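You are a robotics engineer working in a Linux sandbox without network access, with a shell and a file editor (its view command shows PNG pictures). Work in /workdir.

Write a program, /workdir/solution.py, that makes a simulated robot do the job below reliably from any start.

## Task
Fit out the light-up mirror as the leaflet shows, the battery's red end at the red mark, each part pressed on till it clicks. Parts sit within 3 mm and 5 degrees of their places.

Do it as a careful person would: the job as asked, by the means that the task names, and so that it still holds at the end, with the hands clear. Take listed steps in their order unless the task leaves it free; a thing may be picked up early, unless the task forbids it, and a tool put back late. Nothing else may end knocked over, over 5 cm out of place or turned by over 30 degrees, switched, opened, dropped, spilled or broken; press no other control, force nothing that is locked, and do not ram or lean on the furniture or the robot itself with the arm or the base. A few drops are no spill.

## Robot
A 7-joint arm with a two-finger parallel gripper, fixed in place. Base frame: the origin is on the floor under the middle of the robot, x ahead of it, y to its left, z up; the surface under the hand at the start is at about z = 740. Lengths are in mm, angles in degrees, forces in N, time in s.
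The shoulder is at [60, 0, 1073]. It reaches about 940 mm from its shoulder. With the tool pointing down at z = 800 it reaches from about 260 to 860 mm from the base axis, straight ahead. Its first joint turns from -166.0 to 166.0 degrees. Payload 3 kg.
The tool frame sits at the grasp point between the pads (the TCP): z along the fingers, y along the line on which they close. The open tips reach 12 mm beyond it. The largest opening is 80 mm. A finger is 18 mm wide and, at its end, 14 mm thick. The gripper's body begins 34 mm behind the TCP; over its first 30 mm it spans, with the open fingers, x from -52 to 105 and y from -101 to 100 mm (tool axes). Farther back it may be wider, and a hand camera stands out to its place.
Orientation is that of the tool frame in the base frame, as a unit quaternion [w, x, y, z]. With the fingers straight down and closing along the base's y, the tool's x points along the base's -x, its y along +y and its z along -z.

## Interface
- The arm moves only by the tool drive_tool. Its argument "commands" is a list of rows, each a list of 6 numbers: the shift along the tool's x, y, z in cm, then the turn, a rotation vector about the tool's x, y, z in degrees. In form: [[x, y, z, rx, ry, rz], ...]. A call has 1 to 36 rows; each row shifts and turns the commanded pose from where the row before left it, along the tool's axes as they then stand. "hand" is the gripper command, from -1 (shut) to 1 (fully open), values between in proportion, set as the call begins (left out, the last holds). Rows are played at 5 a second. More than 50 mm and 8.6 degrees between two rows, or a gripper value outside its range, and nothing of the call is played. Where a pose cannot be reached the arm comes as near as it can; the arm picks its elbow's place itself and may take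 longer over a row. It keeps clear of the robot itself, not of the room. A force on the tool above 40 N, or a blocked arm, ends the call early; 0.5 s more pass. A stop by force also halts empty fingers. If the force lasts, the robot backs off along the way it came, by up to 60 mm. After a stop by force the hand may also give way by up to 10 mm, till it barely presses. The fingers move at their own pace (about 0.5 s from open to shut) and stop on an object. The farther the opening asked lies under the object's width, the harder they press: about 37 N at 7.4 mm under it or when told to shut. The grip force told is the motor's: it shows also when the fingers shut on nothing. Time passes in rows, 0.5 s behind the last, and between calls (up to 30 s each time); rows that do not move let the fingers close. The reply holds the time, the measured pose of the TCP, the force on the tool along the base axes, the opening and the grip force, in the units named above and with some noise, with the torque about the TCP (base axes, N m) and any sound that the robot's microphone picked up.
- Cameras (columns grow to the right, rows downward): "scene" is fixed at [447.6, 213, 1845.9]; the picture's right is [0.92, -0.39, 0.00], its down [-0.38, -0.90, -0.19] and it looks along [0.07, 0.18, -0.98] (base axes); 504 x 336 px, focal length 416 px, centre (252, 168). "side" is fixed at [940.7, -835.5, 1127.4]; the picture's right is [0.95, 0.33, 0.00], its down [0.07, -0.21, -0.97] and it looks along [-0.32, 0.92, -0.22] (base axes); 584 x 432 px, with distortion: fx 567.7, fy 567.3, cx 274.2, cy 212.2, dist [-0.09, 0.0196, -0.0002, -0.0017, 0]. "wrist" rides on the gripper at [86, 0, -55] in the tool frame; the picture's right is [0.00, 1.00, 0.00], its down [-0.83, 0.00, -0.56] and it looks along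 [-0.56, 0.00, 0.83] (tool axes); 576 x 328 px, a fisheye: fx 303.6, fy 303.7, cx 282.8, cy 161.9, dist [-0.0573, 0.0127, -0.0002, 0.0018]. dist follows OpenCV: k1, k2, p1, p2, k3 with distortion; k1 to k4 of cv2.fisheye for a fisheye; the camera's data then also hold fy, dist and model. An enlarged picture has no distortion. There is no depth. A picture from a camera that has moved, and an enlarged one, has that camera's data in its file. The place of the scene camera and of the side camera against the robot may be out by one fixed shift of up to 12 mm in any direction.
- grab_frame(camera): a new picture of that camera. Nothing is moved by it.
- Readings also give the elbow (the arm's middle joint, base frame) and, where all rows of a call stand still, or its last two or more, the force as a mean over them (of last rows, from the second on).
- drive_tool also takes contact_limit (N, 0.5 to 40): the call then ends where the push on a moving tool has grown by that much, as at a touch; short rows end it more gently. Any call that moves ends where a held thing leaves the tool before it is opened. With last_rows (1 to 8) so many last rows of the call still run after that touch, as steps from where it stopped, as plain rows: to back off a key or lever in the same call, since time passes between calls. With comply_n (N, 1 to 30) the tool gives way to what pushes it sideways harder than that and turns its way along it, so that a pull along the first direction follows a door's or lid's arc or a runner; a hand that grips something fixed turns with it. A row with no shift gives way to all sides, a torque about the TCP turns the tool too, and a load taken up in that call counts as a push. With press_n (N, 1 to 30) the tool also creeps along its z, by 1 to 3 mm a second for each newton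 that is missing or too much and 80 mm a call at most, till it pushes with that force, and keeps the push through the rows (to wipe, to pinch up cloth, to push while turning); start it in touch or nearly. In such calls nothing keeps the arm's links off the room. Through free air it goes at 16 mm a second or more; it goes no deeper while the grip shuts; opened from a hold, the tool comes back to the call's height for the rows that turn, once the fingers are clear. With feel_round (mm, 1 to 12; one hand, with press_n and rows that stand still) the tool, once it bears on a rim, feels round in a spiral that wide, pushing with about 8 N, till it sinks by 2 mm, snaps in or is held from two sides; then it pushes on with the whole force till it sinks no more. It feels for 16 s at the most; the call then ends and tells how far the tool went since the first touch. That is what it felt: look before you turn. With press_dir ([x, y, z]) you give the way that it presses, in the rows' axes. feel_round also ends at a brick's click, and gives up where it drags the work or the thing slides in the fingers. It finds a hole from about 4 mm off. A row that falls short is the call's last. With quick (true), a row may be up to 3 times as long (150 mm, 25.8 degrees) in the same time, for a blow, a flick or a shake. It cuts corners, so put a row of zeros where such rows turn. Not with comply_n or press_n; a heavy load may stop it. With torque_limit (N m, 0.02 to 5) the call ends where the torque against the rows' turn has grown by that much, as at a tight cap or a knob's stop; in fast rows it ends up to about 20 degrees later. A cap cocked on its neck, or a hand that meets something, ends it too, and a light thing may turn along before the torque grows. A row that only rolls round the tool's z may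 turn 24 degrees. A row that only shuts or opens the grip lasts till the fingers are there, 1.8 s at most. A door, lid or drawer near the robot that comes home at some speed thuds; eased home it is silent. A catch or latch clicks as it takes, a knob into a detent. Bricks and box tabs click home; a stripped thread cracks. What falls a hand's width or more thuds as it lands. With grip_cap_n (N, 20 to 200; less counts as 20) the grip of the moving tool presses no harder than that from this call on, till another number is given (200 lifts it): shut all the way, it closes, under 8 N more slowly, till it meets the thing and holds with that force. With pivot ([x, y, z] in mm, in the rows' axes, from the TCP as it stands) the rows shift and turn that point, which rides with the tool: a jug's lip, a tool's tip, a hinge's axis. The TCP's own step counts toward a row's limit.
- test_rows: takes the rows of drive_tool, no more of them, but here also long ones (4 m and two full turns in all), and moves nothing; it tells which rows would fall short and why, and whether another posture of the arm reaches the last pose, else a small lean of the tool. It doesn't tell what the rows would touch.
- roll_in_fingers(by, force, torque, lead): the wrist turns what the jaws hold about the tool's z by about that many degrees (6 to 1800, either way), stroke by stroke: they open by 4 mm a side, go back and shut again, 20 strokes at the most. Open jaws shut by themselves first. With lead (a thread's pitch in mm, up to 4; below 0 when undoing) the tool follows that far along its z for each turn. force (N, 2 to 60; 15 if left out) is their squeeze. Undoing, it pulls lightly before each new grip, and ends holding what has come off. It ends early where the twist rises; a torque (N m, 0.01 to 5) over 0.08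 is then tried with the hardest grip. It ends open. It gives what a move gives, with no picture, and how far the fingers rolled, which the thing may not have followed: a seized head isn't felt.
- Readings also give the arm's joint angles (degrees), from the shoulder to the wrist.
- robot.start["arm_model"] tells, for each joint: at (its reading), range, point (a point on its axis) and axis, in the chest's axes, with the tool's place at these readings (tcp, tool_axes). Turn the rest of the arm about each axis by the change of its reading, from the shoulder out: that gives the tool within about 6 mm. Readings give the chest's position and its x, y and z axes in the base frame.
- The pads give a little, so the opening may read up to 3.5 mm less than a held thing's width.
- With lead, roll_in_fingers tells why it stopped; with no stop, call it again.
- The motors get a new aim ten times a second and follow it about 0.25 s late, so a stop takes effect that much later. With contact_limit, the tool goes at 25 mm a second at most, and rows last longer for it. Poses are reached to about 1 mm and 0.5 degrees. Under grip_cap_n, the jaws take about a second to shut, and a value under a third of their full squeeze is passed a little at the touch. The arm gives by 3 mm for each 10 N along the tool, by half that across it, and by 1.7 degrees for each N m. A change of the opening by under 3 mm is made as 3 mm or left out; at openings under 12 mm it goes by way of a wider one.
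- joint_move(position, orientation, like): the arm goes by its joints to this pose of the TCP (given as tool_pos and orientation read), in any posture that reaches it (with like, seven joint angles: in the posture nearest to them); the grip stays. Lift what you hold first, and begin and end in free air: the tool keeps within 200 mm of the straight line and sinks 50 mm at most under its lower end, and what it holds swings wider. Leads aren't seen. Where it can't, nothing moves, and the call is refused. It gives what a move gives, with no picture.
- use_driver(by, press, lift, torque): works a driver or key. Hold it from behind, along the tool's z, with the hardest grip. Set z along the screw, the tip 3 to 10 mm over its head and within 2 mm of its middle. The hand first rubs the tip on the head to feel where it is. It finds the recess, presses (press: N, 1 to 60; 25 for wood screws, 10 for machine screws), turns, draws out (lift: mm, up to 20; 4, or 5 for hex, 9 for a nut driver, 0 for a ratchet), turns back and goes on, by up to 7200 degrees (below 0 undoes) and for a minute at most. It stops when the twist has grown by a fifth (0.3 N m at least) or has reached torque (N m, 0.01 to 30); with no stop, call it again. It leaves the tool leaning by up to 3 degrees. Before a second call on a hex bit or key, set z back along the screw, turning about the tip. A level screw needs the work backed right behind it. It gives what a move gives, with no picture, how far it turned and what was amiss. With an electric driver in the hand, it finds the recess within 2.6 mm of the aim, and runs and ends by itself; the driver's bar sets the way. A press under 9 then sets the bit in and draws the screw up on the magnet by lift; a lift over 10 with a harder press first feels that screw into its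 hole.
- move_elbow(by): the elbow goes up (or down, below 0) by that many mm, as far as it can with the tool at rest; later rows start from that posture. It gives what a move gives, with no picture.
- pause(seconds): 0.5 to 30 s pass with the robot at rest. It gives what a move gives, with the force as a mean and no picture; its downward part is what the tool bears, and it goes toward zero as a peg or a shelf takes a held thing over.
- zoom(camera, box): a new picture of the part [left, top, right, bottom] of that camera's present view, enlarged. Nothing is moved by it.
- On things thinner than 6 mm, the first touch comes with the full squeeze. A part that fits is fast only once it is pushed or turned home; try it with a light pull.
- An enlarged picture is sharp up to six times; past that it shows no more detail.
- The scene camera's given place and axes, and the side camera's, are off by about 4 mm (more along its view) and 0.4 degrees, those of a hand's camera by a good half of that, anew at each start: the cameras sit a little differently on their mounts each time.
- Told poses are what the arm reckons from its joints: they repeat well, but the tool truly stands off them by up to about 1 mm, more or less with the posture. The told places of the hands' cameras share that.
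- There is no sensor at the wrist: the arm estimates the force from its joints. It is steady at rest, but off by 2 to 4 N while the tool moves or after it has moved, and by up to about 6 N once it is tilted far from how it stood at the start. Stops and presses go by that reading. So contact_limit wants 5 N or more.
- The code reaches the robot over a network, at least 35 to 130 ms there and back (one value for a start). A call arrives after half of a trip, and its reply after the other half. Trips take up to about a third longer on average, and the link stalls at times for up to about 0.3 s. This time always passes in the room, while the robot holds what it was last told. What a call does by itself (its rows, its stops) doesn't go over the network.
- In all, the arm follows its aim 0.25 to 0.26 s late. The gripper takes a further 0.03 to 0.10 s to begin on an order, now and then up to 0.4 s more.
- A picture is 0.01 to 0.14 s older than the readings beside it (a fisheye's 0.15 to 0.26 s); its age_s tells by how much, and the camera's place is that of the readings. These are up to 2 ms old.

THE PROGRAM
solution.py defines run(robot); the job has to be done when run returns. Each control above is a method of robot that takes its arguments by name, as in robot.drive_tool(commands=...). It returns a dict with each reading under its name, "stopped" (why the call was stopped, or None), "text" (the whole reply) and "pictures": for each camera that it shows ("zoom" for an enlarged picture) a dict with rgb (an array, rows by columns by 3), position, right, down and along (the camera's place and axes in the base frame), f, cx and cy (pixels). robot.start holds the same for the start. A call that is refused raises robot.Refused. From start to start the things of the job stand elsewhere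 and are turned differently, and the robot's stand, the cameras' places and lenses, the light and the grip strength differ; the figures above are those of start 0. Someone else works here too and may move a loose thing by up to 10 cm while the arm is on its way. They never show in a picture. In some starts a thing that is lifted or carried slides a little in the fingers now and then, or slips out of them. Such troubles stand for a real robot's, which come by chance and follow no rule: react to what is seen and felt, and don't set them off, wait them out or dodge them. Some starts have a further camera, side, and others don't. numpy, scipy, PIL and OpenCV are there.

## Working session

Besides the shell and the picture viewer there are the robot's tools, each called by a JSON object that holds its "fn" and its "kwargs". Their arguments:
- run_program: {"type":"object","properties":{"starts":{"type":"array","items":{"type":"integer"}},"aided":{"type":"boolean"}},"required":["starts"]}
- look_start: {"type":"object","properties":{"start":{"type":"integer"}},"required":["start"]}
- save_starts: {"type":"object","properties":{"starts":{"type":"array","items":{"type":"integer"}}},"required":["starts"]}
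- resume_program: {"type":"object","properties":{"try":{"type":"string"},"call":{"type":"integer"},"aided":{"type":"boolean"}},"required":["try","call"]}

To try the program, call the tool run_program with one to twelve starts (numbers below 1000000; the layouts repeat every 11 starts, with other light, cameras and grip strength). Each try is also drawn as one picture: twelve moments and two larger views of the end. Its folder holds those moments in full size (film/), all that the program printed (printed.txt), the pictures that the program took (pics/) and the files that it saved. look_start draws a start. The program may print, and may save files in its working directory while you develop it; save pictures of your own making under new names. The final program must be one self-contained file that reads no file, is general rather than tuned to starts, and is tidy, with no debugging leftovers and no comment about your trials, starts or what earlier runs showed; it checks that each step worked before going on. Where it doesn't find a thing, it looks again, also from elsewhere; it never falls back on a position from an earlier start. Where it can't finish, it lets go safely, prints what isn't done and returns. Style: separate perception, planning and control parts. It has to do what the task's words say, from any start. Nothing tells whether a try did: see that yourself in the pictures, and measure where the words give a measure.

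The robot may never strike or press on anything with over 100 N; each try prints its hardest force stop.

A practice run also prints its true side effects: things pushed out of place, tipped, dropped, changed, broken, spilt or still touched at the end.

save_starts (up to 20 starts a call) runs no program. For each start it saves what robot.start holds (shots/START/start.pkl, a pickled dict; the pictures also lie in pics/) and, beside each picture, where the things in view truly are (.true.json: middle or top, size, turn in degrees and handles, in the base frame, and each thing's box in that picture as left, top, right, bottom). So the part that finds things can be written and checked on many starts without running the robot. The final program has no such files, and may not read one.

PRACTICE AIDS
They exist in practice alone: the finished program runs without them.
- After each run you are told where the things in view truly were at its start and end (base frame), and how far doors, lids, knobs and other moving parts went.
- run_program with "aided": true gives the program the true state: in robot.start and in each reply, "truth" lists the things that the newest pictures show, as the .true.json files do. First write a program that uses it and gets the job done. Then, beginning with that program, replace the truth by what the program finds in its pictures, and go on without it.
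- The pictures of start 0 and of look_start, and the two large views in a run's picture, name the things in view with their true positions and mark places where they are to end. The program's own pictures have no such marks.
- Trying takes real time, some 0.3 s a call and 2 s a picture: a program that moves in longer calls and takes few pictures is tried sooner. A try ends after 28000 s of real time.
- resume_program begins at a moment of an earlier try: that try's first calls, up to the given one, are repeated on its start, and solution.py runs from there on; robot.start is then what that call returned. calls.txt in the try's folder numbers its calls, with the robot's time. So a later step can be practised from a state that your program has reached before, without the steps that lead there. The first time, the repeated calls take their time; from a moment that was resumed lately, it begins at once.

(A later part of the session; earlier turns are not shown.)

```bash
cd /workdir && ls && wc -l src/*.py && cat build.sh && cat src/60_job.py
```

```text
all_scene.png
build.sh
dev
m1.png
m2.png
m3.png
mont.py
pics
runs
shots
solution.py
src
start0
  111 src/10_geometry.py
  283 src/20_models.py
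   82 src/31_camera.py
  168 src/32_edges.py
  245 src/33_survey.py
  133 src/34_closeups.py
   91 src/41_kinematics.py
  313 src/42_planner.py
  141 src/51_arm.py
  347 src/60_job.py
 1914 total
#!/bin/bash
cd /workdir && python - "$@" <<'PY'
import glob,sys
s='\n\n\n'.join(open(f).read().strip('\n') for f in sorted(glob.glob('src/*.py')))+'\n'
for f in sys.argv[1:]: s+=open('dev/'+f).read()
open('solution.py','w').write(s); compile(s,'solution.py','exec'); print(len(s.splitlines()),'lines')
PY
# ======================================================================================
# The job
# ======================================================================================


class Job:
    def __init__(self, robot):
        self.arm = Arm(robot)
        self.eyes = Eyes(robot, self.arm)
        self.layout = Layout(find_table(self.eyes.scene))
        self.kinematics = Kinematics(robot.start)
        self.planner = Planner(self.kinematics, self.layout)
        self.calibrated = False
        self.surveyed = False  # whether the frame has been looked for afresh since the last part went on
        self.carrying = None   # the move under way while a part is in the hand
        self.doubtful = []     # a seat that may hold a part which has not clicked
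        self.refuted = []      # sightings that a closer look did not bear out

    def run(self):
        for kind in PARTS:
            while self.layout.empty_seats(kind):
                self.persist(kind)

    def persist(self, kind):
        """Fits one more part of the kind, taking stock after each setback."""
        for attempt in range(8):
            try:
                if attempt or not self.calibrated:
                    self.let_go()
                    self.take_stock()
                return self.fit_one(kind)
            except Setback as setback:
                print(f"{kind.name}: {setback}")
        raise DeadEnd(f"no {kind.name} would go on")

    # Getting about

    def go(self, goal):
        """Moves the tool to the goal, or to a safe height over it, clear of everything known."""
        arm, cloud = self.arm, hand(self.arm.gap)
        if self.carrying:
            hull = self.carrying.part.kind.shape.hull
            cloud = np.vstack([cloud, apply(inverse(self.carrying.grasp.hold), hull[::len(hull) // 100 + 1])])
        goal = self.planner.aloft(goal, cloud)
        path = self.planner.route(arm.tool, arm.posture, goal, cloud, bool(self.carrying))
        if path is not None:
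            arm.travel([arm.tool, path[0]], path, [path[-1], goal], pace=35 if self.carrying else 45)
        if np.linalg.norm(arm.tool[:3, 3] - goal[:3, 3]) > 12 or angle_between(arm.tool, goal) > 5:
            self.planner.failed.append(goal)
            raise Setback("the arm did not get there")
        sag = self.kinematics.sag(arm.posture, goal)
        if sag > 40:
            arm.raise_elbow(sag)
        self.check_grip()
        return goal

    def face(self, target, distance, pitch, yaws=range(0, 360, 20)):
        """Takes the hand's camera to where it faces the target; False if there is no such place."""
        tool = self.planner.vantage(target, distance, self.eyes.mount, pitch, np.array(yaws), self.arm.tool)
        if tool is not None:
            self.go(tool)
        return tool is not None

    def park(self, elsewhere=False):
        self.go(self.planner.parking(self.eyes.scene.eye, self.arm.tool, self.arm.tool if elsewhere else None))

    def check_grip(self):
        if self.carrying and not self.arm.holds(self.carrying.grasp):
            raise Setback("the part slipped out")

    def let_go(self):
        """Lays down what the hand holds, where it was taken from, and lifts the hand clear."""
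        if self.carrying and self.arm.holds(self.carrying.grasp):
            self.lay_down(replace(self.carrying, put=self.carrying.pick))
        self.carrying = None
        if self.arm.state["grip_force"] > 3:
            self.arm.set_gap(self.arm.gap + RELEASE)
        self.clear_off()

    def clear_off(self):
        """Lifts the empty hand straight up to a safe height."""
        arm = self.arm
        arm.rise(max(self.planner.aloft(arm.tool, hand(arm.gap))[2, 3] - arm.tool[2, 3], 35 * bool(self.doubtful)))

    # Looking

    def survey(self, elsewhere=False):
        """Reads the layout from the scene camera; returns the picture, or None if it shows no frame."""
        self.park(elsewhere)
        whole, large = self.eyes.overview()
        self.layout.table = find_table(whole)
        arm = [*self.kinematics.links(self.arm.posture), apply(self.arm.tool, hand(80))]
        return large if read_layout(View(large, self.layout.table, arm), self.layout, self.refuted) else None

    def take_stock(self):
        picture = self.survey() or self.survey(elsewhere=True)
        if picture is None:
            raise Setback("the frame is not to be seen")
        if not self.calibrated:
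            self.calibrate(picture)
        self.surveyed = True

    def calibrate(self, overview):
        """Finds both cameras' errors from pictures of the frame taken all round it."""
        rough, sightings = self.layout.frame, []
        facing = self.kinematics.azimuth(rough.middle) + 180
        self.arm.set_gap(80)
        for swing, pitch, distance in ((-110, 0, 250), (-55, -30, 300), (0, 0, 230), (55, -30, 300), (110, 0, 250)):
            if self.face(rough.middle + DECK / 2 * Z, distance, pitch, facing + swing + np.array([-10, 0, 10])):
                camera = self.eyes.close_up(rough.middle, 400)
                marks = frame_marks(camera, rough, self.eyes.finger_blockers())
                sightings += [(self.arm.tool, camera, *marks)] if marks else []
        if len(sightings) < 3:
            raise Setback("the frame is not where it was seen")
        error, frame, misfit = solve_mounting(sightings, rough, self.eyes.mount)
        if misfit > 3:
            raise Setback("the pictures of the frame disagree")
        self.eyes.wrist_error, self.layout.frame, self.calibrated = error, frame, True
        self.eyes.scene_error = solve_scene(overview, frame, rough)
        overview.pose = self.eyes.scene_error @ overview.pose
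        self.layout.table = apply(self.eyes.scene_error, self.layout.table) * [1, 1, 0] + TABLE_TOP * Z
        read_layout(View(overview, self.layout.table), self.layout, self.refuted)

    def inspect(self, move):
        """Looks at the part from just behind the grasp and returns it as it truly lies."""
        self.arm.set_gap(move.gap + 12)
        self.go(self.planner.looking(move.pick))
        part = self.look_at(move.part)
        if part.kind.telltale and abs(part.pose[2, 2]) < 0.5:
            ends = bearing(part.pose[:3, 2]) + np.array([-25, 0, 25, 155, 180, 205])
            part = self.look_at(part) if self.face(part.middle, 170, 10, ends) else part
        return part

    def look_at(self, part):
        """Puts right the layout's entry for a loose part by a picture from where the hand is."""
        camera = self.eyes.close_up(part.middle, 55 + part.kind.size.max())
        seen, quality = examine(camera, part, self.eyes.finger_blockers())
        self.layout.loose.remove(part)
        if quality < 0.45:
            self.refuted.append(part)
            raise Setback("the part is not where it was seen")
        self.layout.loose.append(seen)
        return seen

    def loose(self, kind):
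        return [part for part in self.layout.loose if part.kind is kind]

    def sweep(self, kind):
        """Looks over the table with the hand's camera until it sees a part of the kind."""
        self.arm.set_gap(80)
        for spot in self.planner.lookouts():
            if not self.loose(kind) and self.face(spot, 330, -30):
                view = View(self.eyes.close_up(spot, 500), self.layout.table, self.eyes.finger_blockers())
                self.layout.loose += [part for part in sight_parts(view, self.layout, self.refuted) if part.kind is kind]

    def sight_frame(self, near, blockers):
        """The frame's pose, as exact as it can be had round a point on it."""
        camera = self.eyes.close_up(near, 400)
        frame, quality = track_frame(camera, self.layout, near, [*self.eyes.finger_blockers(), *blockers])
        if quality < (0.42 if self.surveyed else 0.65):
            raise Setback("the frame is not where it was")
        if quality > 0.55 and np.linalg.norm(apply(frame @ inverse(self.layout.frame.pose), near) - near) > 2.5:
            self.layout.frame = Thing(FRAME, flat(*frame[:2, 3], TABLE_TOP, yaw_of(frame)))
        return frame

    def stands_in(self, kind, seat):
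        """Whether the hand's camera shows a part of the kind standing in the seat, home or not."""
        part = self.layout.seated(kind, seat)
        if not self.face(part.middle, 170, 0):
            return False
        part = Thing(kind, self.sight_frame(part.middle, [part.hull]) @ shift(*seat))
        camera = self.eyes.close_up(part.middle, 55 + kind.size.max())
        offset, quality = seat_offset(camera, part, self.eyes.finger_blockers())
        return quality > 0.7 and np.linalg.norm(offset[:2]) < 3 and offset[2] > -3

    # Handling parts

    def fit_one(self, kind):
        if self.press_stray(kind, self.doubtful):
            return
        if not self.loose(kind):
            self.survey(elsewhere=True)
        if not self.loose(kind):
            self.sweep(kind)
        if not self.loose(kind) and self.press_stray(kind, self.layout.empty_seats(kind)):
            return
        parts, seat = self.loose(kind), self.planner.next_seat(kind)
        if not parts:
            raise Setback("none is to be seen")
        for _ in range(6):
            move = self.confirmed_move(parts, seat)
            self.pick(move)
            if move.seat:
                return self.fit(move)
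            parts = [self.lay_down(move)]
        raise Setback("no good grasp came of laying it down")

    def confirmed_move(self, parts, seat):
        """The next move, planned anew on a close look at its part until the two agree."""
        looked = None
        for _ in range(4):
            move = self.planner.next_move(parts, seat)
            if move is None:
                self.refuted += parts
                break
            if looked and np.linalg.norm(move.part.middle - looked.part.middle) < 10:
                return move
            looked, parts = move, [self.inspect(move)]
        raise Setback("no way to take it was found")

    def pick(self, move):
        arm = self.arm
        arm.set_gap(move.gap)
        arm.settle(self.go(move.pick))
        if arm.lower(move.pick, 8, 5) > 2.5:
            self.planner.failed.append(move.pick)
            raise Setback("the hand met something on its way down")
        hold = squared(inverse(move.part.pose) @ arm.tool, move.grasp.hold)
        arm.set_gap(0)
        if not arm.holds(move.grasp):
            arm.set_gap(move.gap)
            raise Setback("the fingers did not close on the part")
        move.put, move.grasp = move.put @ inverse(move.grasp.hold) @ hold, replace(move.grasp, hold=hold)
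        self.carrying = move
        self.layout.loose.remove(move.part)

    def lay_down(self, move):
        """Sets the part down at the move's end and returns it."""
        self.go(move.put)
        self.arm.lower(move.put, 7, 5)
        self.check_grip()
        part = self.held().settled(floor_under(self.held().middle, [self.layout.frame]))
        self.arm.set_gap(move.gap)
        self.carrying = None
        self.layout.loose.append(part)
        return part

    def held(self):
        """The part in the hand."""
        return Thing(self.carrying.part.kind, self.arm.tool @ inverse(self.carrying.grasp.hold))

    def fit(self, move):
        """Carries the part to its seat and presses it on till it clicks."""
        arm, clicks, self.doubtful = self.arm, self.arm.clicks, [move.seat]
        for nudge in (0, 0, 1.3, -1.3):
            height = self.insert(move, nudge)
            if arm.clicks > clicks or height < 3:
                break
            self.check_grip()
        else:
            raise Setback("it did not go into its seat")
        if arm.clicks == clicks and arm.holds(move.grasp):
            self.sight_frame(self.held().middle, [self.held().hull])
        if arm.clicks > clicks:
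            self.record(move.part.kind, move.seat)
        self.carrying = None
        arm.rise(max(0.0, 0.2 * arm.load - 1))
        arm.set_gap(move.grasp.width + RELEASE)
        self.clear_off()
        if arm.clicks == clicks:
            raise Setback("no click was heard")

    def line_up(self, move):
        """Brings the part over its seat; returns the tool's pose that seats it, as the pictures have it."""
        kind, arm = move.part.kind, self.arm
        for _ in range(3):
            place = inverse(self.layout.frame.pose) @ move.put @ inverse(move.grasp.hold)
            self.go(raised(move.put, kind.entry + 12))
            held = self.held()
            frame = self.sight_frame(self.layout.seated(kind, move.seat).middle, [held.hull])
            seen, quality = track_held(self.eyes.close_up(held.middle, 45 + kind.size.max()), held, arm.tool, arm.gap)
            if quality < 0.45:
                break
            if np.abs(Thing(kind, seen).hull - held.hull).max() < 2.5 and angle_between(seen, held.pose) < 4:
                move.put = self.layout.frame.pose @ place @ move.grasp.hold
                return frame @ place @ inverse(seen) @ arm.tool
            move.grasp = replace(move.grasp, hold=squared(inverse(seen) @ arm.tool, move.grasp.hold))
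            cost, move.put = self.planner.seating(kind, move.seat, move.grasp, Terrain(self.layout))
            if cost == np.inf:
                break
        raise Setback("the part has shifted in the fingers")

    def insert(self, move, nudge):
        """Presses the held part into its seat, aiming so far to the camera's side; returns the height left.

        The full push comes only once the part has entered the seat.
        """
        arm, goal = self.arm, self.line_up(move)
        goal = shift(*nudge * heading(yaw_of(goal))) @ goal
        mouth = raised(goal, move.part.kind.entry + 4)
        if arm.lower(mouth, 8, 5) > 3:
            raise Setback("the hand met something on its way down")
        arm.settle(mouth)
        if arm.lower(raised(goal, -1), 7, 2) > 4:
            arm.push(15, 1)
        if arm.tool[2, 3] - goal[2, 3] > 6:
            arm.rub(20)
            arm.lower(raised(goal, -1), 12, 1)
        if arm.tool[2, 3] - goal[2, 3] < 7:
            arm.push(31, 0.7)
        return arm.tool[2, 3] - goal[2, 3]

    def press_stray(self, kind, seats):
        """Presses home a part that has come to stand in one of the seats; False if there is none."""
        for seat in seats:
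            self.arm.set_gap(60)
            if self.stands_in(kind, seat):
                self.poke(kind, seat)
                return True
        self.doubtful = []
        return False

    def poke(self, kind, seat):
        """Presses a part that stands in its seat home with the shut fingertips."""
        arm, part, clicks = self.arm, self.layout.seated(kind, seat), self.arm.clicks
        self.layout.loose = [other for other in self.layout.loose if not overlap(part, other)]
        goal = self.planner.poking(part)
        self.layout.loose.append(Thing(kind, raised(part.pose, kind.entry)))
        self.go(raised(goal, kind.entry + 12))
        self.layout.loose.pop()
        arm.set_gap(0)
        arm.lower(raised(goal, -2), 7, 3)
        arm.push(34, 0.7)
        height = arm.tool[2, 3] - goal[2, 3]
        arm.rise(20)
        if arm.clicks == clicks and abs(height) > 2.5:
            raise Setback("it does not press home")
        self.record(kind, seat)

    def record(self, kind, seat):
        self.layout.fitted.append((kind, seat))
        self.doubtful, self.surveyed = [], False

    def report(self):
        for kind in PARTS:
            if self.layout.empty_seats(kind):
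                print(f"Not done: {len(self.layout.empty_seats(kind))} x {kind.name}.")


def run(robot):
    job = Job(robot)
    for step in (job.run, job.let_go, job.park):
        try:
            step()
        except (DeadEnd, Setback) as reason:
            print(f"Stopped: {reason}.")
    job.report()
```

```bash
cd /workdir && cat src/51_arm.py && cat dev/ed.py
```

```text
# ======================================================================================
# Control
# ======================================================================================


class Setback(Exception):
    """A step did not work; the job takes stock and tries again."""


class DeadEnd(Exception):
    """The job can't be finished."""


STILL = [0.0] * 6


def rows_along(poses, pace):
    """Even rows for drive_tool through the poses, each at most pace mm long."""
    poses = np.asarray(poses)
    rotations, places = Rotation.from_matrix(poses[:, :3, :3]), poses[:, :3, 3]
    turns = np.degrees((rotations[:-1].inv() * rotations[1:]).magnitude())
    effort = np.r_[0, np.cumsum(np.maximum(np.linalg.norm(np.diff(places, axis=0), axis=1) / pace, turns / 8) + 1e-6)]
    at = spaced(0, effort[-1], 1)
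    rotations, places = Slerp(effort, rotations)(at), np.stack([np.interp(at, effort, line) for line in places.T], 1)
    back = rotations[:-1].inv()
    return np.c_[back.apply(np.diff(places, axis=0)) / 10, (back * rotations[1:]).as_rotvec(degrees=True)].tolist()


class Arm:
    """Moves the tool and the fingers, always from where they were last measured."""

    def __init__(self, robot):
        self.robot, self.state = robot, robot.start
        self.clicks = 0

    @property
    def tool(self):
        w, x, y, z = self.state["orientation"]
        return pose(Rotation.from_quat([x, y, z, w]).as_matrix(), self.state["tool_pos"])

    @property
    def posture(self):
        return np.radians(self.state["joint angles"])

    @property
    def gap(self):
        return self.state["finger_gap"]

    @property
    def load(self):
        """How hard the tool presses down."""
        return self.state["wrist_force"][2]

    def command(self, control, **arguments):
        """Calls one of the robot's controls; False if it was cut short."""
        try:
            self.state = control(**arguments)
        except self.robot.Refused as refusal:
            raise Setback(f"a move was refused: {refusal}") from None
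        self.clicks += "snap" in str(self.state.get("heard"))
        return not self.state["stopped"]

    def drive(self, rows, **options):
        return all(self.command(self.robot.drive_tool, commands=rows[first:first + 36], **options)
                   for first in range(0, len(rows), 36))

    def raise_elbow(self, height):
        with suppress(Setback):
            self.command(self.robot.move_elbow, by=float(height))

    def travel(self, *legs, pace):
        """Along each leg's poses, with a halt between legs so that no corner is cut."""
        legs = [rows_along(leg, pace) for leg in legs]
        rows = [row for leg in legs if np.abs(leg).sum() > 0.02 for row in leg + [STILL]]
        if not self.drive(rows + [STILL] * 2):
            raise Setback(f"a move ended early: {self.state['stopped']}")

    def settle(self, goal):
        """A short straight move, repeated until the tool stands at the goal."""
        for _ in range(3):
            if np.linalg.norm(self.tool[:3, 3] - goal[:3, 3]) > 0.4 or angle_between(self.tool, goal) > 0.4:
                self.travel([self.tool, goal], pace=15)

    def rise(self, height):
        return self.drive(rows_along([self.tool, raised(self.tool, height)], 15))

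    def lower(self, goal, limit, pace):
        """Towards the goal until the push has grown by the limit; returns the height left."""
        self.drive(rows_along([self.tool, goal], pace), contact_limit=limit)
        return self.tool[2, 3] - goal[2, 3]

    def push(self, limit, pace):
        """Straight down until the push reaches the limit, far enough for the arm's give to build it up."""
        self.lower(raised(self.tool, -7 - 0.35 * limit), max(7.0, limit - max(0.0, self.load - 3)), pace)

    def rub(self, limit):
        """Down in small circles, so that a part caught on the rim of its seat slips in."""
        f = np.linspace(0, 1, 33)[:, None]
        steps = 1.5 * np.minimum(1, 8 * np.minimum(f, 1 - f)) * heading(810 * f[:, 0]) - (4 * f ** 0.5 + f) * Z
        self.drive(rows_along([shift(*step) @ self.tool for step in steps], 1), contact_limit=limit)

    def set_gap(self, gap):
        self.drive([STILL] * 3, hand=float(np.clip(gap / 40 - 1, -1, 1)))

    def holds(self, grasp):
        return grasp.width - 4 < self.gap < grasp.span + 1.5


class Eyes:
    """Takes pictures and puts right the errors in the cameras' told places."""

    def __init__(self, robot, arm):
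        self.robot, self.arm = robot, arm
        self.scene, self.lens = (Camera(robot.start["pictures"][name]) for name in ("scene", "wrist"))
        self.mount = inverse(arm.tool) @ self.lens.pose
        self.scene_error = self.wrist_error = np.eye(4)

    def zoom(self, name, corner, size):
        box = [float(edge) for edge in (*corner, *(corner + size))]
        return Camera(self.robot.zoom(camera=name, box=box)["pictures"]["zoom"])

    def overview(self):
        """The scene camera's whole view, and the same three times as large."""
        whole = Camera(self.robot.grab_frame(camera="scene")["pictures"]["scene"])
        size = np.floor(whole.size / 2.9)
        tiles = [self.zoom("scene", step * (whole.size - size), size) for step in lattice(*[[0, 0.5, 1]] * 2)]
        large = stitch(whole, tiles, 3)
        whole.pose = large.pose = self.scene_error @ whole.pose
        return whole, large

    def close_up(self, target, field):
        """A picture by the hand's camera that spans about so many mm at the target."""
        tool, lens = self.arm.tool, self.lens
        lens.pose = tool @ self.mount
        side = int(min(field * lens.focal[0] / np.linalg.norm(target - lens.eye), lens.size.min()))
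        camera = self.zoom("wrist", np.clip(lens.project(target) - side / 2, 0, lens.size - side), side)
        camera.pose = tool @ self.wrist_error @ inverse(tool) @ camera.pose
        return camera

    def finger_blockers(self):
        return [apply(self.arm.tool, finger) for finger in fingers(self.arm.gap)]
import os; os.chdir('/workdir/src')
def sub(f, a, b, n=1):
    s=open(f).read(); assert a in s, (f,a); open(f,'w').write(s.replace(a,b,n))
def between(f,a,b,new):
    s=open(f).read(); i=s.index(a); j=s.index(b,i) if b else len(s); open(f,'w').write(s[:i]+new+s[j:])
G,M,C,E,S,U,KI,P,A,J='10_geometry.py 20_models.py 31_camera.py 32_edges.py 33_survey.py 34_closeups.py 41_kinematics.py 42_planner.py 51_arm.py 60_job.py'.split()
```

```bash
cd /workdir && cat src/10_geometry.py src/20_models.py
```

```text
"""Fits out the light-up mirror in the leaflet's order: lamps, globes, battery, cover, button, knob.

Sections: geometry, models of the things, perception, planning, control, and the job itself.
Lengths are in mm, angles in degrees (joint angles in radians), forces in N, poses are 4 x 4.
"""
from contextlib import suppress
from copy import copy
from dataclasses import dataclass, field, replace
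from functools import cache

import cv2
import numpy as np
from scipy import ndimage, optimize
from scipy.spatial import ConvexHull
from scipy.spatial.transform import Rotation, Slerp

# ======================================================================================
# Geometry
# ======================================================================================

X, Y, Z = np.eye(3)


def unit(v):
    v = np.asarray(v, float)
    return v / np.maximum(np.linalg.norm(v, axis=-1, keepdims=True), 1e-12)


def wrap(angle):
    return (angle + 180) % 360 - 180


def pose(axes=np.eye(3), origin=(0, 0, 0)):
    T = np.eye(4)
    T[:3, :3], T[:3, 3] = axes, origin
    return T


def shift(*origin):
    return pose(origin=origin)


def turn(axis, angle):
    return pose(Rotation.from_rotvec(axis * np.radians(angle)).as_matrix())


def screw(x):
    """The pose of a shift x[:3] and a rotation vector x[3:]."""
    return pose(Rotation.from_rotvec(np.radians(x[3:])).as_matrix(), x[:3])


def flat(x, y, z, yaw=0.0):
    """A level pose."""
    c, s = np.cos(np.radians(yaw)), np.sin(np.radians(yaw))
    return np.array([[c, -s, 0, x], [s, c, 0, y], [0, 0, 1, z], [0, 0, 0, 1.0]])


def inverse(T):
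    return pose(T[:3, :3].T, -T[:3, :3].T @ T[:3, 3])


def apply(T, points):
    return np.asarray(points, float) @ T[:3, :3].T + T[:3, 3]


def raised(T, height):
    return shift(0, 0, height) @ T


def bearing(v):
    return np.degrees(np.arctan2(v[..., 1], v[..., 0]))


def heading(angle):
    angle = np.radians(angle)
    return np.stack([np.cos(angle), np.sin(angle), 0 * angle], -1)


def angle_between(A, B):
    return np.degrees(np.arccos(np.clip((np.trace(A[:3, :3].T @ B[:3, :3]) - 1) / 2, -1, 1)))


def tool_pose(origin, yaw, pitch=0.0, roll=0.0):
    """Fingers down; the camera's side faces yaw, pitch lowers that side, roll lowers one finger."""
    angles = np.stack(np.broadcast_arrays(yaw, pitch, roll + 180), -1)
    T = np.tile(np.eye(4), (*angles.shape[:-1], 1, 1))
    T[..., :3, :3], T[..., :3, 3] = Rotation.from_euler("ZYX", angles, degrees=True).as_matrix(), origin
    return T


def yaw_of(tool):
    return bearing(tool[..., :3, 0])


def pitch_of(tool):
    return np.degrees(np.arctan2(-tool[..., 2, 0], np.linalg.norm(tool[..., 2, 1:3], axis=-1) * -np.sign(tool[..., 2, 2])))


def roll_of(tool):
    return np.degrees(np.arctan2(-tool[..., 2, 1], -tool[..., 2, 2]))


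def lattice(*axes):
    """Every combination of the axes' values, one in each row."""
    return np.stack(np.meshgrid(*axes, indexing="ij"), -1).reshape(-1, len(axes))


def spaced(low, high, step):
    return np.linspace(low, high, int(np.ceil(abs(high - low) / step)) + 1)


# ======================================================================================
# Models of the things and of the hand
# ======================================================================================

TABLE_TOP = 740.0
REACH = 1020.0   # from the base's axis; no part lies farther out

# Colour classes, as bits, so that a surface can allow several.
WOOD, WHITE, PINK, DARK, YELLOW, BLUE, RED = (1 << bit for bit in range(7))
GLARE, ANY = WHITE | YELLOW, 127


class Lathe:
    """A solid of revolution about z, from smooth runs of (radius, height) with their colours."""

    def __init__(self, *runs):
        profile, normals, paints = [], [], []
        for run, paint in runs:
            run = np.array(run, float)
            length = np.r_[0, np.cumsum(np.linalg.norm(np.diff(run, axis=0), axis=1))]
            at = spaced(0, length[-1], 1.2)
            profile.append(np.stack([np.interp(at, length, column) for column in run.T], 1))
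            normals.append(unit(np.gradient(profile[-1], axis=0))[:, ::-1] * [1, -1])
            paints += [paint] * len(at)
        self.creases = np.cumsum([len(run) for run in profile])[:-1] - 1
        profile, normals = np.vstack(profile), np.vstack(normals)
        self.radial = heading(np.linspace(0, 360, 73))
        self.mesh = profile[:, None, :1] * self.radial + profile[:, None, 1:] * Z
        self.mesh_normals = normals[:, None, :1] * self.radial + normals[:, None, 1:] * Z
        self.points, self.normals = self.mesh.reshape(-1, 3), self.mesh_normals.reshape(-1, 3)
        self.paints = np.repeat(paints, 73)
        self.areas = np.repeat(profile[:, 0], 73) * 0.1
        self.hull = self.points[ConvexHull(self.points).vertices]
        self.low = profile[:, 1].min() - 1
        corners = np.vstack([profile, profile[::-1] * [-1, 1]]) + [30, -self.low]
        section = cv2.fillPoly(np.zeros((600, 600), np.uint8), [np.rint(corners * 10).astype(np.int32)], 1)
        self.section = cv2.erode(section, np.ones((5, 5)))[:, 300:] > 0

    def contains(self, points):
        row = np.clip((points[..., 2] - self.low) * 10, 0, 599).astype(int)
        column = np.clip(np.hypot(points[..., 0], points[..., 1]) * 10, 0, 299).astype(int)
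        return self.section[row, column]

    def edges(self, eye):
        """Points on the outline and the creases seen from the eye, and their tangents."""
        facing = ((eye - self.mesh) * self.mesh_normals).sum(-1)
        smooth = np.setdiff1d(np.arange(len(facing) - 1), self.creases)
        points, tangents = [], []
        for a, b in ((np.s_[:, :-1], np.s_[:, 1:]), (smooth, smooth + 1)):
            flips = facing[a] * facing[b] < 0
            w = (facing[a][flips] / (facing[a][flips] - facing[b][flips]))[:, None]
            points.append(self.mesh[a][flips] * (1 - w) + self.mesh[b][flips] * w)
            normals = self.mesh_normals[a][flips] * (1 - w) + self.mesh_normals[b][flips] * w
            tangents.append(np.cross(normals, eye - points[-1]))
        for i in self.creases:
            seen = (np.maximum(facing[i], facing[i + 1]) > 0)[:-1:2]
            points.append(self.mesh[i, :-1:2][seen])
            tangents.append(np.cross(Z, self.radial[:-1:2][seen]))
        points, tangents = np.vstack(points), unit(np.vstack(tangents))
        sight = points[:, None] + unit(eye - points)[:, None] * np.arange(0.6, 45, 1.2)[:, None]
        seen = ~self.contains(sight).any(1)
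        return points[seen], tangents[seen]


class Block:
    """A box between two corners; with no height it is a rectangle drawn on a surface."""

    def __init__(self, low, high, paint=lambda points: ANY, step=1.5):
        bounds = np.array([low, high], float).T
        self.hull = lattice(*bounds)
        ticks = [spaced(*pair, step) for pair in bounds]
        points, normals, lines = [], [], []
        for i, j, k in ((0, 1, 2), (1, 2, 0), (2, 0, 1)):
            for side in (0, 1):
                points.append(lattice(*[[bounds[n, side]] if n == i else ticks[n] for n in range(3)]))
                normals += [np.eye(3)[i] * (2 * side - 1)] * len(points[-1])
                for other in (0, 1) if low[2] < high[2] else (1,) if j == 2 else (0, 1):
                    if low[2] == high[2] and i == 2 and side == 0:
                        continue
                    for along in ticks[k][1:-1]:
                        point = np.empty(3)
                        point[[i, j, k]] = bounds[i, side], bounds[j, other], along
                        lines.append([point, np.eye(3)[k], normals[-1], np.eye(3)[j] * (2 * other - 1)])
        self.points, self.normals, self.lines = np.vstack(points), np.array(normals), np.array(lines)
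        self.paints = np.broadcast_to(paint(self.points), len(self.points))
        self.areas = np.full(len(self.points), step ** 2)

    def edges(self, eye):
        points, tangents = self.lines[:, 0], self.lines[:, 1]
        seen = (np.einsum("ik,ijk->ij", eye - points, self.lines[:, 2:]) > 0).any(1)
        return points[seen], tangents[seen]


def arc(radius, centre, first, last):
    return (np.array(centre) + radius * heading(np.linspace(first, last, 40))[:, :2]).tolist()


def faceted(profile, paint):
    """Runs for a Lathe with a crease at every corner of the profile."""
    return [(pair, paint) for pair in zip(profile, profile[1:])]


def slab(length, width, height, paint=lambda points: ANY, step=1.5):
    return Block((-length / 2, -width / 2, 0), (length / 2, width / 2, height), paint, step)


def resting(shape, *turns):
    """The pose of a shape that is turned and then stands on z = 0, its middle over the origin."""
    T = np.linalg.multi_dot([np.eye(4), np.eye(4), *turns])
    middle = apply(T, (shape.hull.min(0) + shape.hull.max(0)) / 2)
    return shift(-middle[0], -middle[1], -apply(T, shape.hull)[:, 2].min()) @ T


@dataclass(eq=False)
class Kind:
    """A sort of thing. Its z points up once it is fitted."""
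    name: str
    shape: object
    colour: int               # its main colour class
    breadth: tuple            # least and greatest radius of that colour's patch, seen from above
    rests: list               # ways it lies on a level surface, the two most usual ones first
    grip: float = 0.0         # height on its z at which the pads take it
    seats: list = field(default_factory=list)   # its places, in the frame's axes
    spins: tuple = tuple(range(0, 360, 15))     # turns about its z that leave it the same
    entry: float = 0.0        # how far over its place it first meets the frame
    head: object = None       # what shows of it once it is fitted, if not all of it
    telltale: tuple = None    # if its top (1) or underside (-1) alone has marks: which, and how far out in x and y

    def __post_init__(self):
        self.head = self.head or self.shape
        self.rests = [resting(self.shape, *turns) for turns in self.rests]
        self.size = np.ptp(self.shape.hull, axis=0)
        self.middle = self.shape.hull.min(0) + self.size / 2
        self.round = isinstance(self.shape, Lathe)
        widest = self.shape.hull[np.abs(self.shape.hull[:, 1]) > 0.49 * self.size[1], 2]
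        self.waist = (widest.min() + widest.max()) / 2


UPRIGHT, INVERTED, LYING = [], [turn(X, 180)], [turn(Y, 90)]
ON_A_SIDE = [[turn(X, 90)], [turn(X, -90)]]
SOCKETS = [(-116, 100), (-39, 100), (39, 100), (116, 100), (-116, 27), (116, 27), (-116, -46), (116, -46)]
BAY, ON_PIN, DIM_PIN, RED_MARK = (0, -100), (-105, -100), (105, -100), (42, -100)
DECK = 26.0   # height of the frame's top
METAL = ANY & ~YELLOW

LAMP_PIN = faceted([(0, -10), (3.35, -10), (4.35, -9), (4.35, 0)], METAL)
LAMP_HEAD = [*faceted([(4.35, 0), (8, 0), (8, 5)], WHITE | PINK | DARK),
             ([(7.9, 5), *arc(4, (3.9, 14), 0, 90), (0, 18)], YELLOW)]
LAMP = Kind(
    "lamp", Lathe(*LAMP_PIN, *LAMP_HEAD), YELLOW, (4, 11.5), [LYING], grip=14.5,
    seats=[(*at, DECK + 12) for at in SOCKETS], entry=10, head=Lathe(*LAMP_HEAD))
GLOBE = Kind(
    "globe",
    Lathe(*faceted([(11.8, -16), (11.8, -25), (12.7, -26), (15, -26)], WHITE | DARK | PINK),
          ([(15, -26), *arc(19.4, (0, 0), -39.4, 90)], WHITE)),
    WHITE, (12, 24), [[turn(Y, tilt)] for tilt in (85.5, 0, 115, 145, 180)], grip=0,
    seats=[(*at, DECK + 26) for at in SOCKETS], entry=30)
GLOBE.rests = [raised(rest, -0.9 * (rest[2, 2] < 0.9)) for rest in GLOBE.rests]   # it lies on a facet
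BATTERY = Kind(
    "battery", slab(53.5, 27.6, 22, lambda points: np.where(points[:, 0] > 16.7, RED, BLUE | DARK | WHITE)),
    BLUE, (6, 22), [UPRIGHT, *ON_A_SIDE, INVERTED], grip=22, seats=[(*BAY, DECK - 9)], spins=(0,), entry=9,
    head=Block((-26.75, -13.8, 9), (26.75, 13.8, 22)), telltale=(1, 13, 9))
COVER = Kind(
    "cover", slab(61, 35, 17.7, lambda points: DARK | WHITE),
    DARK, (8, 26), [UPRIGHT, *ON_A_SIDE, INVERTED], grip=16, seats=[(*BAY, DECK)], spins=(0, 180), entry=14,
    telltale=(-1, 25, 12))
BUTTON = Kind(
    "button", Lathe(*faceted([(0, 0), (9, 0), (9, 13), (8, 14), (0, 14)], DARK)),
    DARK, (5, 13), [UPRIGHT, LYING, INVERTED], grip=14, seats=[(*ON_PIN, DECK)], entry=10, telltale=(-1, 4.5, 4.5))
KNOB = Kind(
    "knob", Lathe(*faceted([(0, 0), (11.85, 0), (11.85, 15), (10.85, 16), (0, 16)], YELLOW)),
    YELLOW, (7, 17), [UPRIGHT, LYING, INVERTED], grip=16, seats=[(*DIM_PIN, DECK)], entry=12, telltale=(-1, 5.5, 5.5))
PARTS = [LAMP, GLOBE, BATTERY, COVER, BUTTON, KNOB]


def frame_paint(points):
    to_socket = np.linalg.norm(points[:, None, :2] - np.array(SOCKETS), axis=-1).min(1)
    inner = (np.abs(points[:, :2] - [0, -20]) < [135, 105]).all(1)
    return np.where(inner | (to_socket < 25), ANY, WHITE | PINK)


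FRAME = Kind("frame", slab(296, 266, DECK, frame_paint, 2.5), ANY & ~WOOD, (90, 170), [UPRIGHT], spins=(0, 90, 180, 270))
RACK = Kind("rack", slab(172, 88, 15, lambda points: DARK, 2.5), DARK, (30, 55), [UPRIGHT], spins=(0, 180))
LEAFLET = Kind("leaflet", slab(420, 297, 0, lambda points: ANY & ~WOOD, 2.5), ANY & ~WOOD, (55, 220),
               [[turn(X, 60)]], spins=(0,))

SOCKET = Lathe(*faceted([(11.5, 0), (11.5, 11), (10.5, 12), (5.75, 12), (4.75, 11), (4.75, 0)], YELLOW))
FITTINGS = [(SOCKET, shift(*at, DECK)) for at in SOCKETS] + [
    (Lathe(*faceted([(3, 0), (3, height - 1), (2, height), (0, height)], METAL)), shift(*at, DECK))
    for at, height in ((ON_PIN, 10), (DIM_PIN, 12))]
MARKINGS = [(slab(176, 138, 0), shift(0, 3, DECK + 0.4)), (slab(170, 132, 0), shift(0, 3, DECK + 1.2)),
            (slab(55.2, 29.5, 0), shift(*BAY, DECK - 0.4)), (slab(9.6, 17.6, 0), shift(*RED_MARK, DECK))]


@dataclass(eq=False)
class Thing:
    kind: Kind
    pose: np.ndarray

    @property
    def middle(self):
        return apply(self.pose, self.kind.middle)

    @property
    def solid(self):
        return self.kind.shape, self.pose

    @property
    def hull(self):
        return apply(self.pose, self.kind.shape.hull)

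    @property
    def rest(self):
        """Which of its kind's ways of lying it is in."""
        axes = slice(2, 3) if self.kind.round else slice(0, 3)
        return int(np.argmin([np.linalg.norm((rest - self.pose)[2, axes]) for rest in self.kind.rests]))

    @property
    def floor(self):
        """The height of the surface that it lies on."""
        return self.pose[2, 3] - self.kind.rests[self.rest][2, 3]

    @property
    def stands_round(self):
        return self.kind.round and abs(self.pose[2, 2]) > 0.9

    def settled(self, floor):
        """The thing as it comes to rest on a level floor."""
        lying = self.kind.rests[self.rest]
        rolls = self.kind.round and not self.stands_round
        ahead = self.pose[:3, 2] if rolls else (self.pose @ inverse(lying))[:3, 0]
        return Thing(self.kind, flat(*self.middle[:2], floor, bearing(ahead)) @ lying)


@dataclass
class Layout:
    """What is known of the table and the things on it."""
    table: np.ndarray
    frame: Thing = None
    rack: Thing = None
    leaflet: Thing = None
    clutter: np.ndarray = field(default_factory=lambda: np.empty((0, 3)))
    loose: list = field(default_factory=list)
    fitted: list = field(default_factory=list)   # (kind, seat) of each part that has clicked home

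    def empty_seats(self, kind):
        return [seat for seat in kind.seats if (kind, seat) not in self.fitted]

    def seated(self, kind, seat):
        return Thing(kind, self.frame.pose @ shift(*seat))

    def on_frame(self):
        """The fitted parts that show, as solids in the frame's axes."""
        return list({seat[:2]: (kind.head, shift(*seat)) for kind, seat in self.fitted}.values())

    def inset(self, points):
        """How far points lie inside the table's edge."""
        sides = ConvexHull(self.table[:, :2]).equations
        return -(points[..., :2] @ sides[:, :2].T + sides[:, 2]).max(-1)


PAD_CENTRE = 3.0   # along the tool's z
FINGER = Block((-9, 0, -34), (9, 14, 12), step=3.5).points
GRIPPER_BODY = np.vstack([
    Block((-20, -101, -50), (20, 101, -34), step=9).points,
    Block((-31, -101, -107), (31, 101, -50), step=14).points,
    Block((-52, -30, -84), (-20, 30, -46), step=8).points,
    Block((20, -15, -100), (100, 15, -72), step=10).points,
    apply(shift(86, 0, -57.6) @ turn(Y, -34), Block((-13, -13, -24), (13, 13, 0), step=6.5).points),
    Block((-44, -40, -160), (44, 40, -107), step=14).points,
    Block((-88, -25, -140), (88, 25, -112), step=12).points])


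def fingers(gap):
    """Points on each of the two fingers, in the tool's axes."""
    x, y, z = FINGER.T
    return [np.c_[x, side * (gap / 2 + y * np.interp(z, [-24, 12], [26 / 14, 1])), z] for side in (-1, 1)]


def hand(gap):
    return np.vstack([*fingers(gap), GRIPPER_BODY])
```

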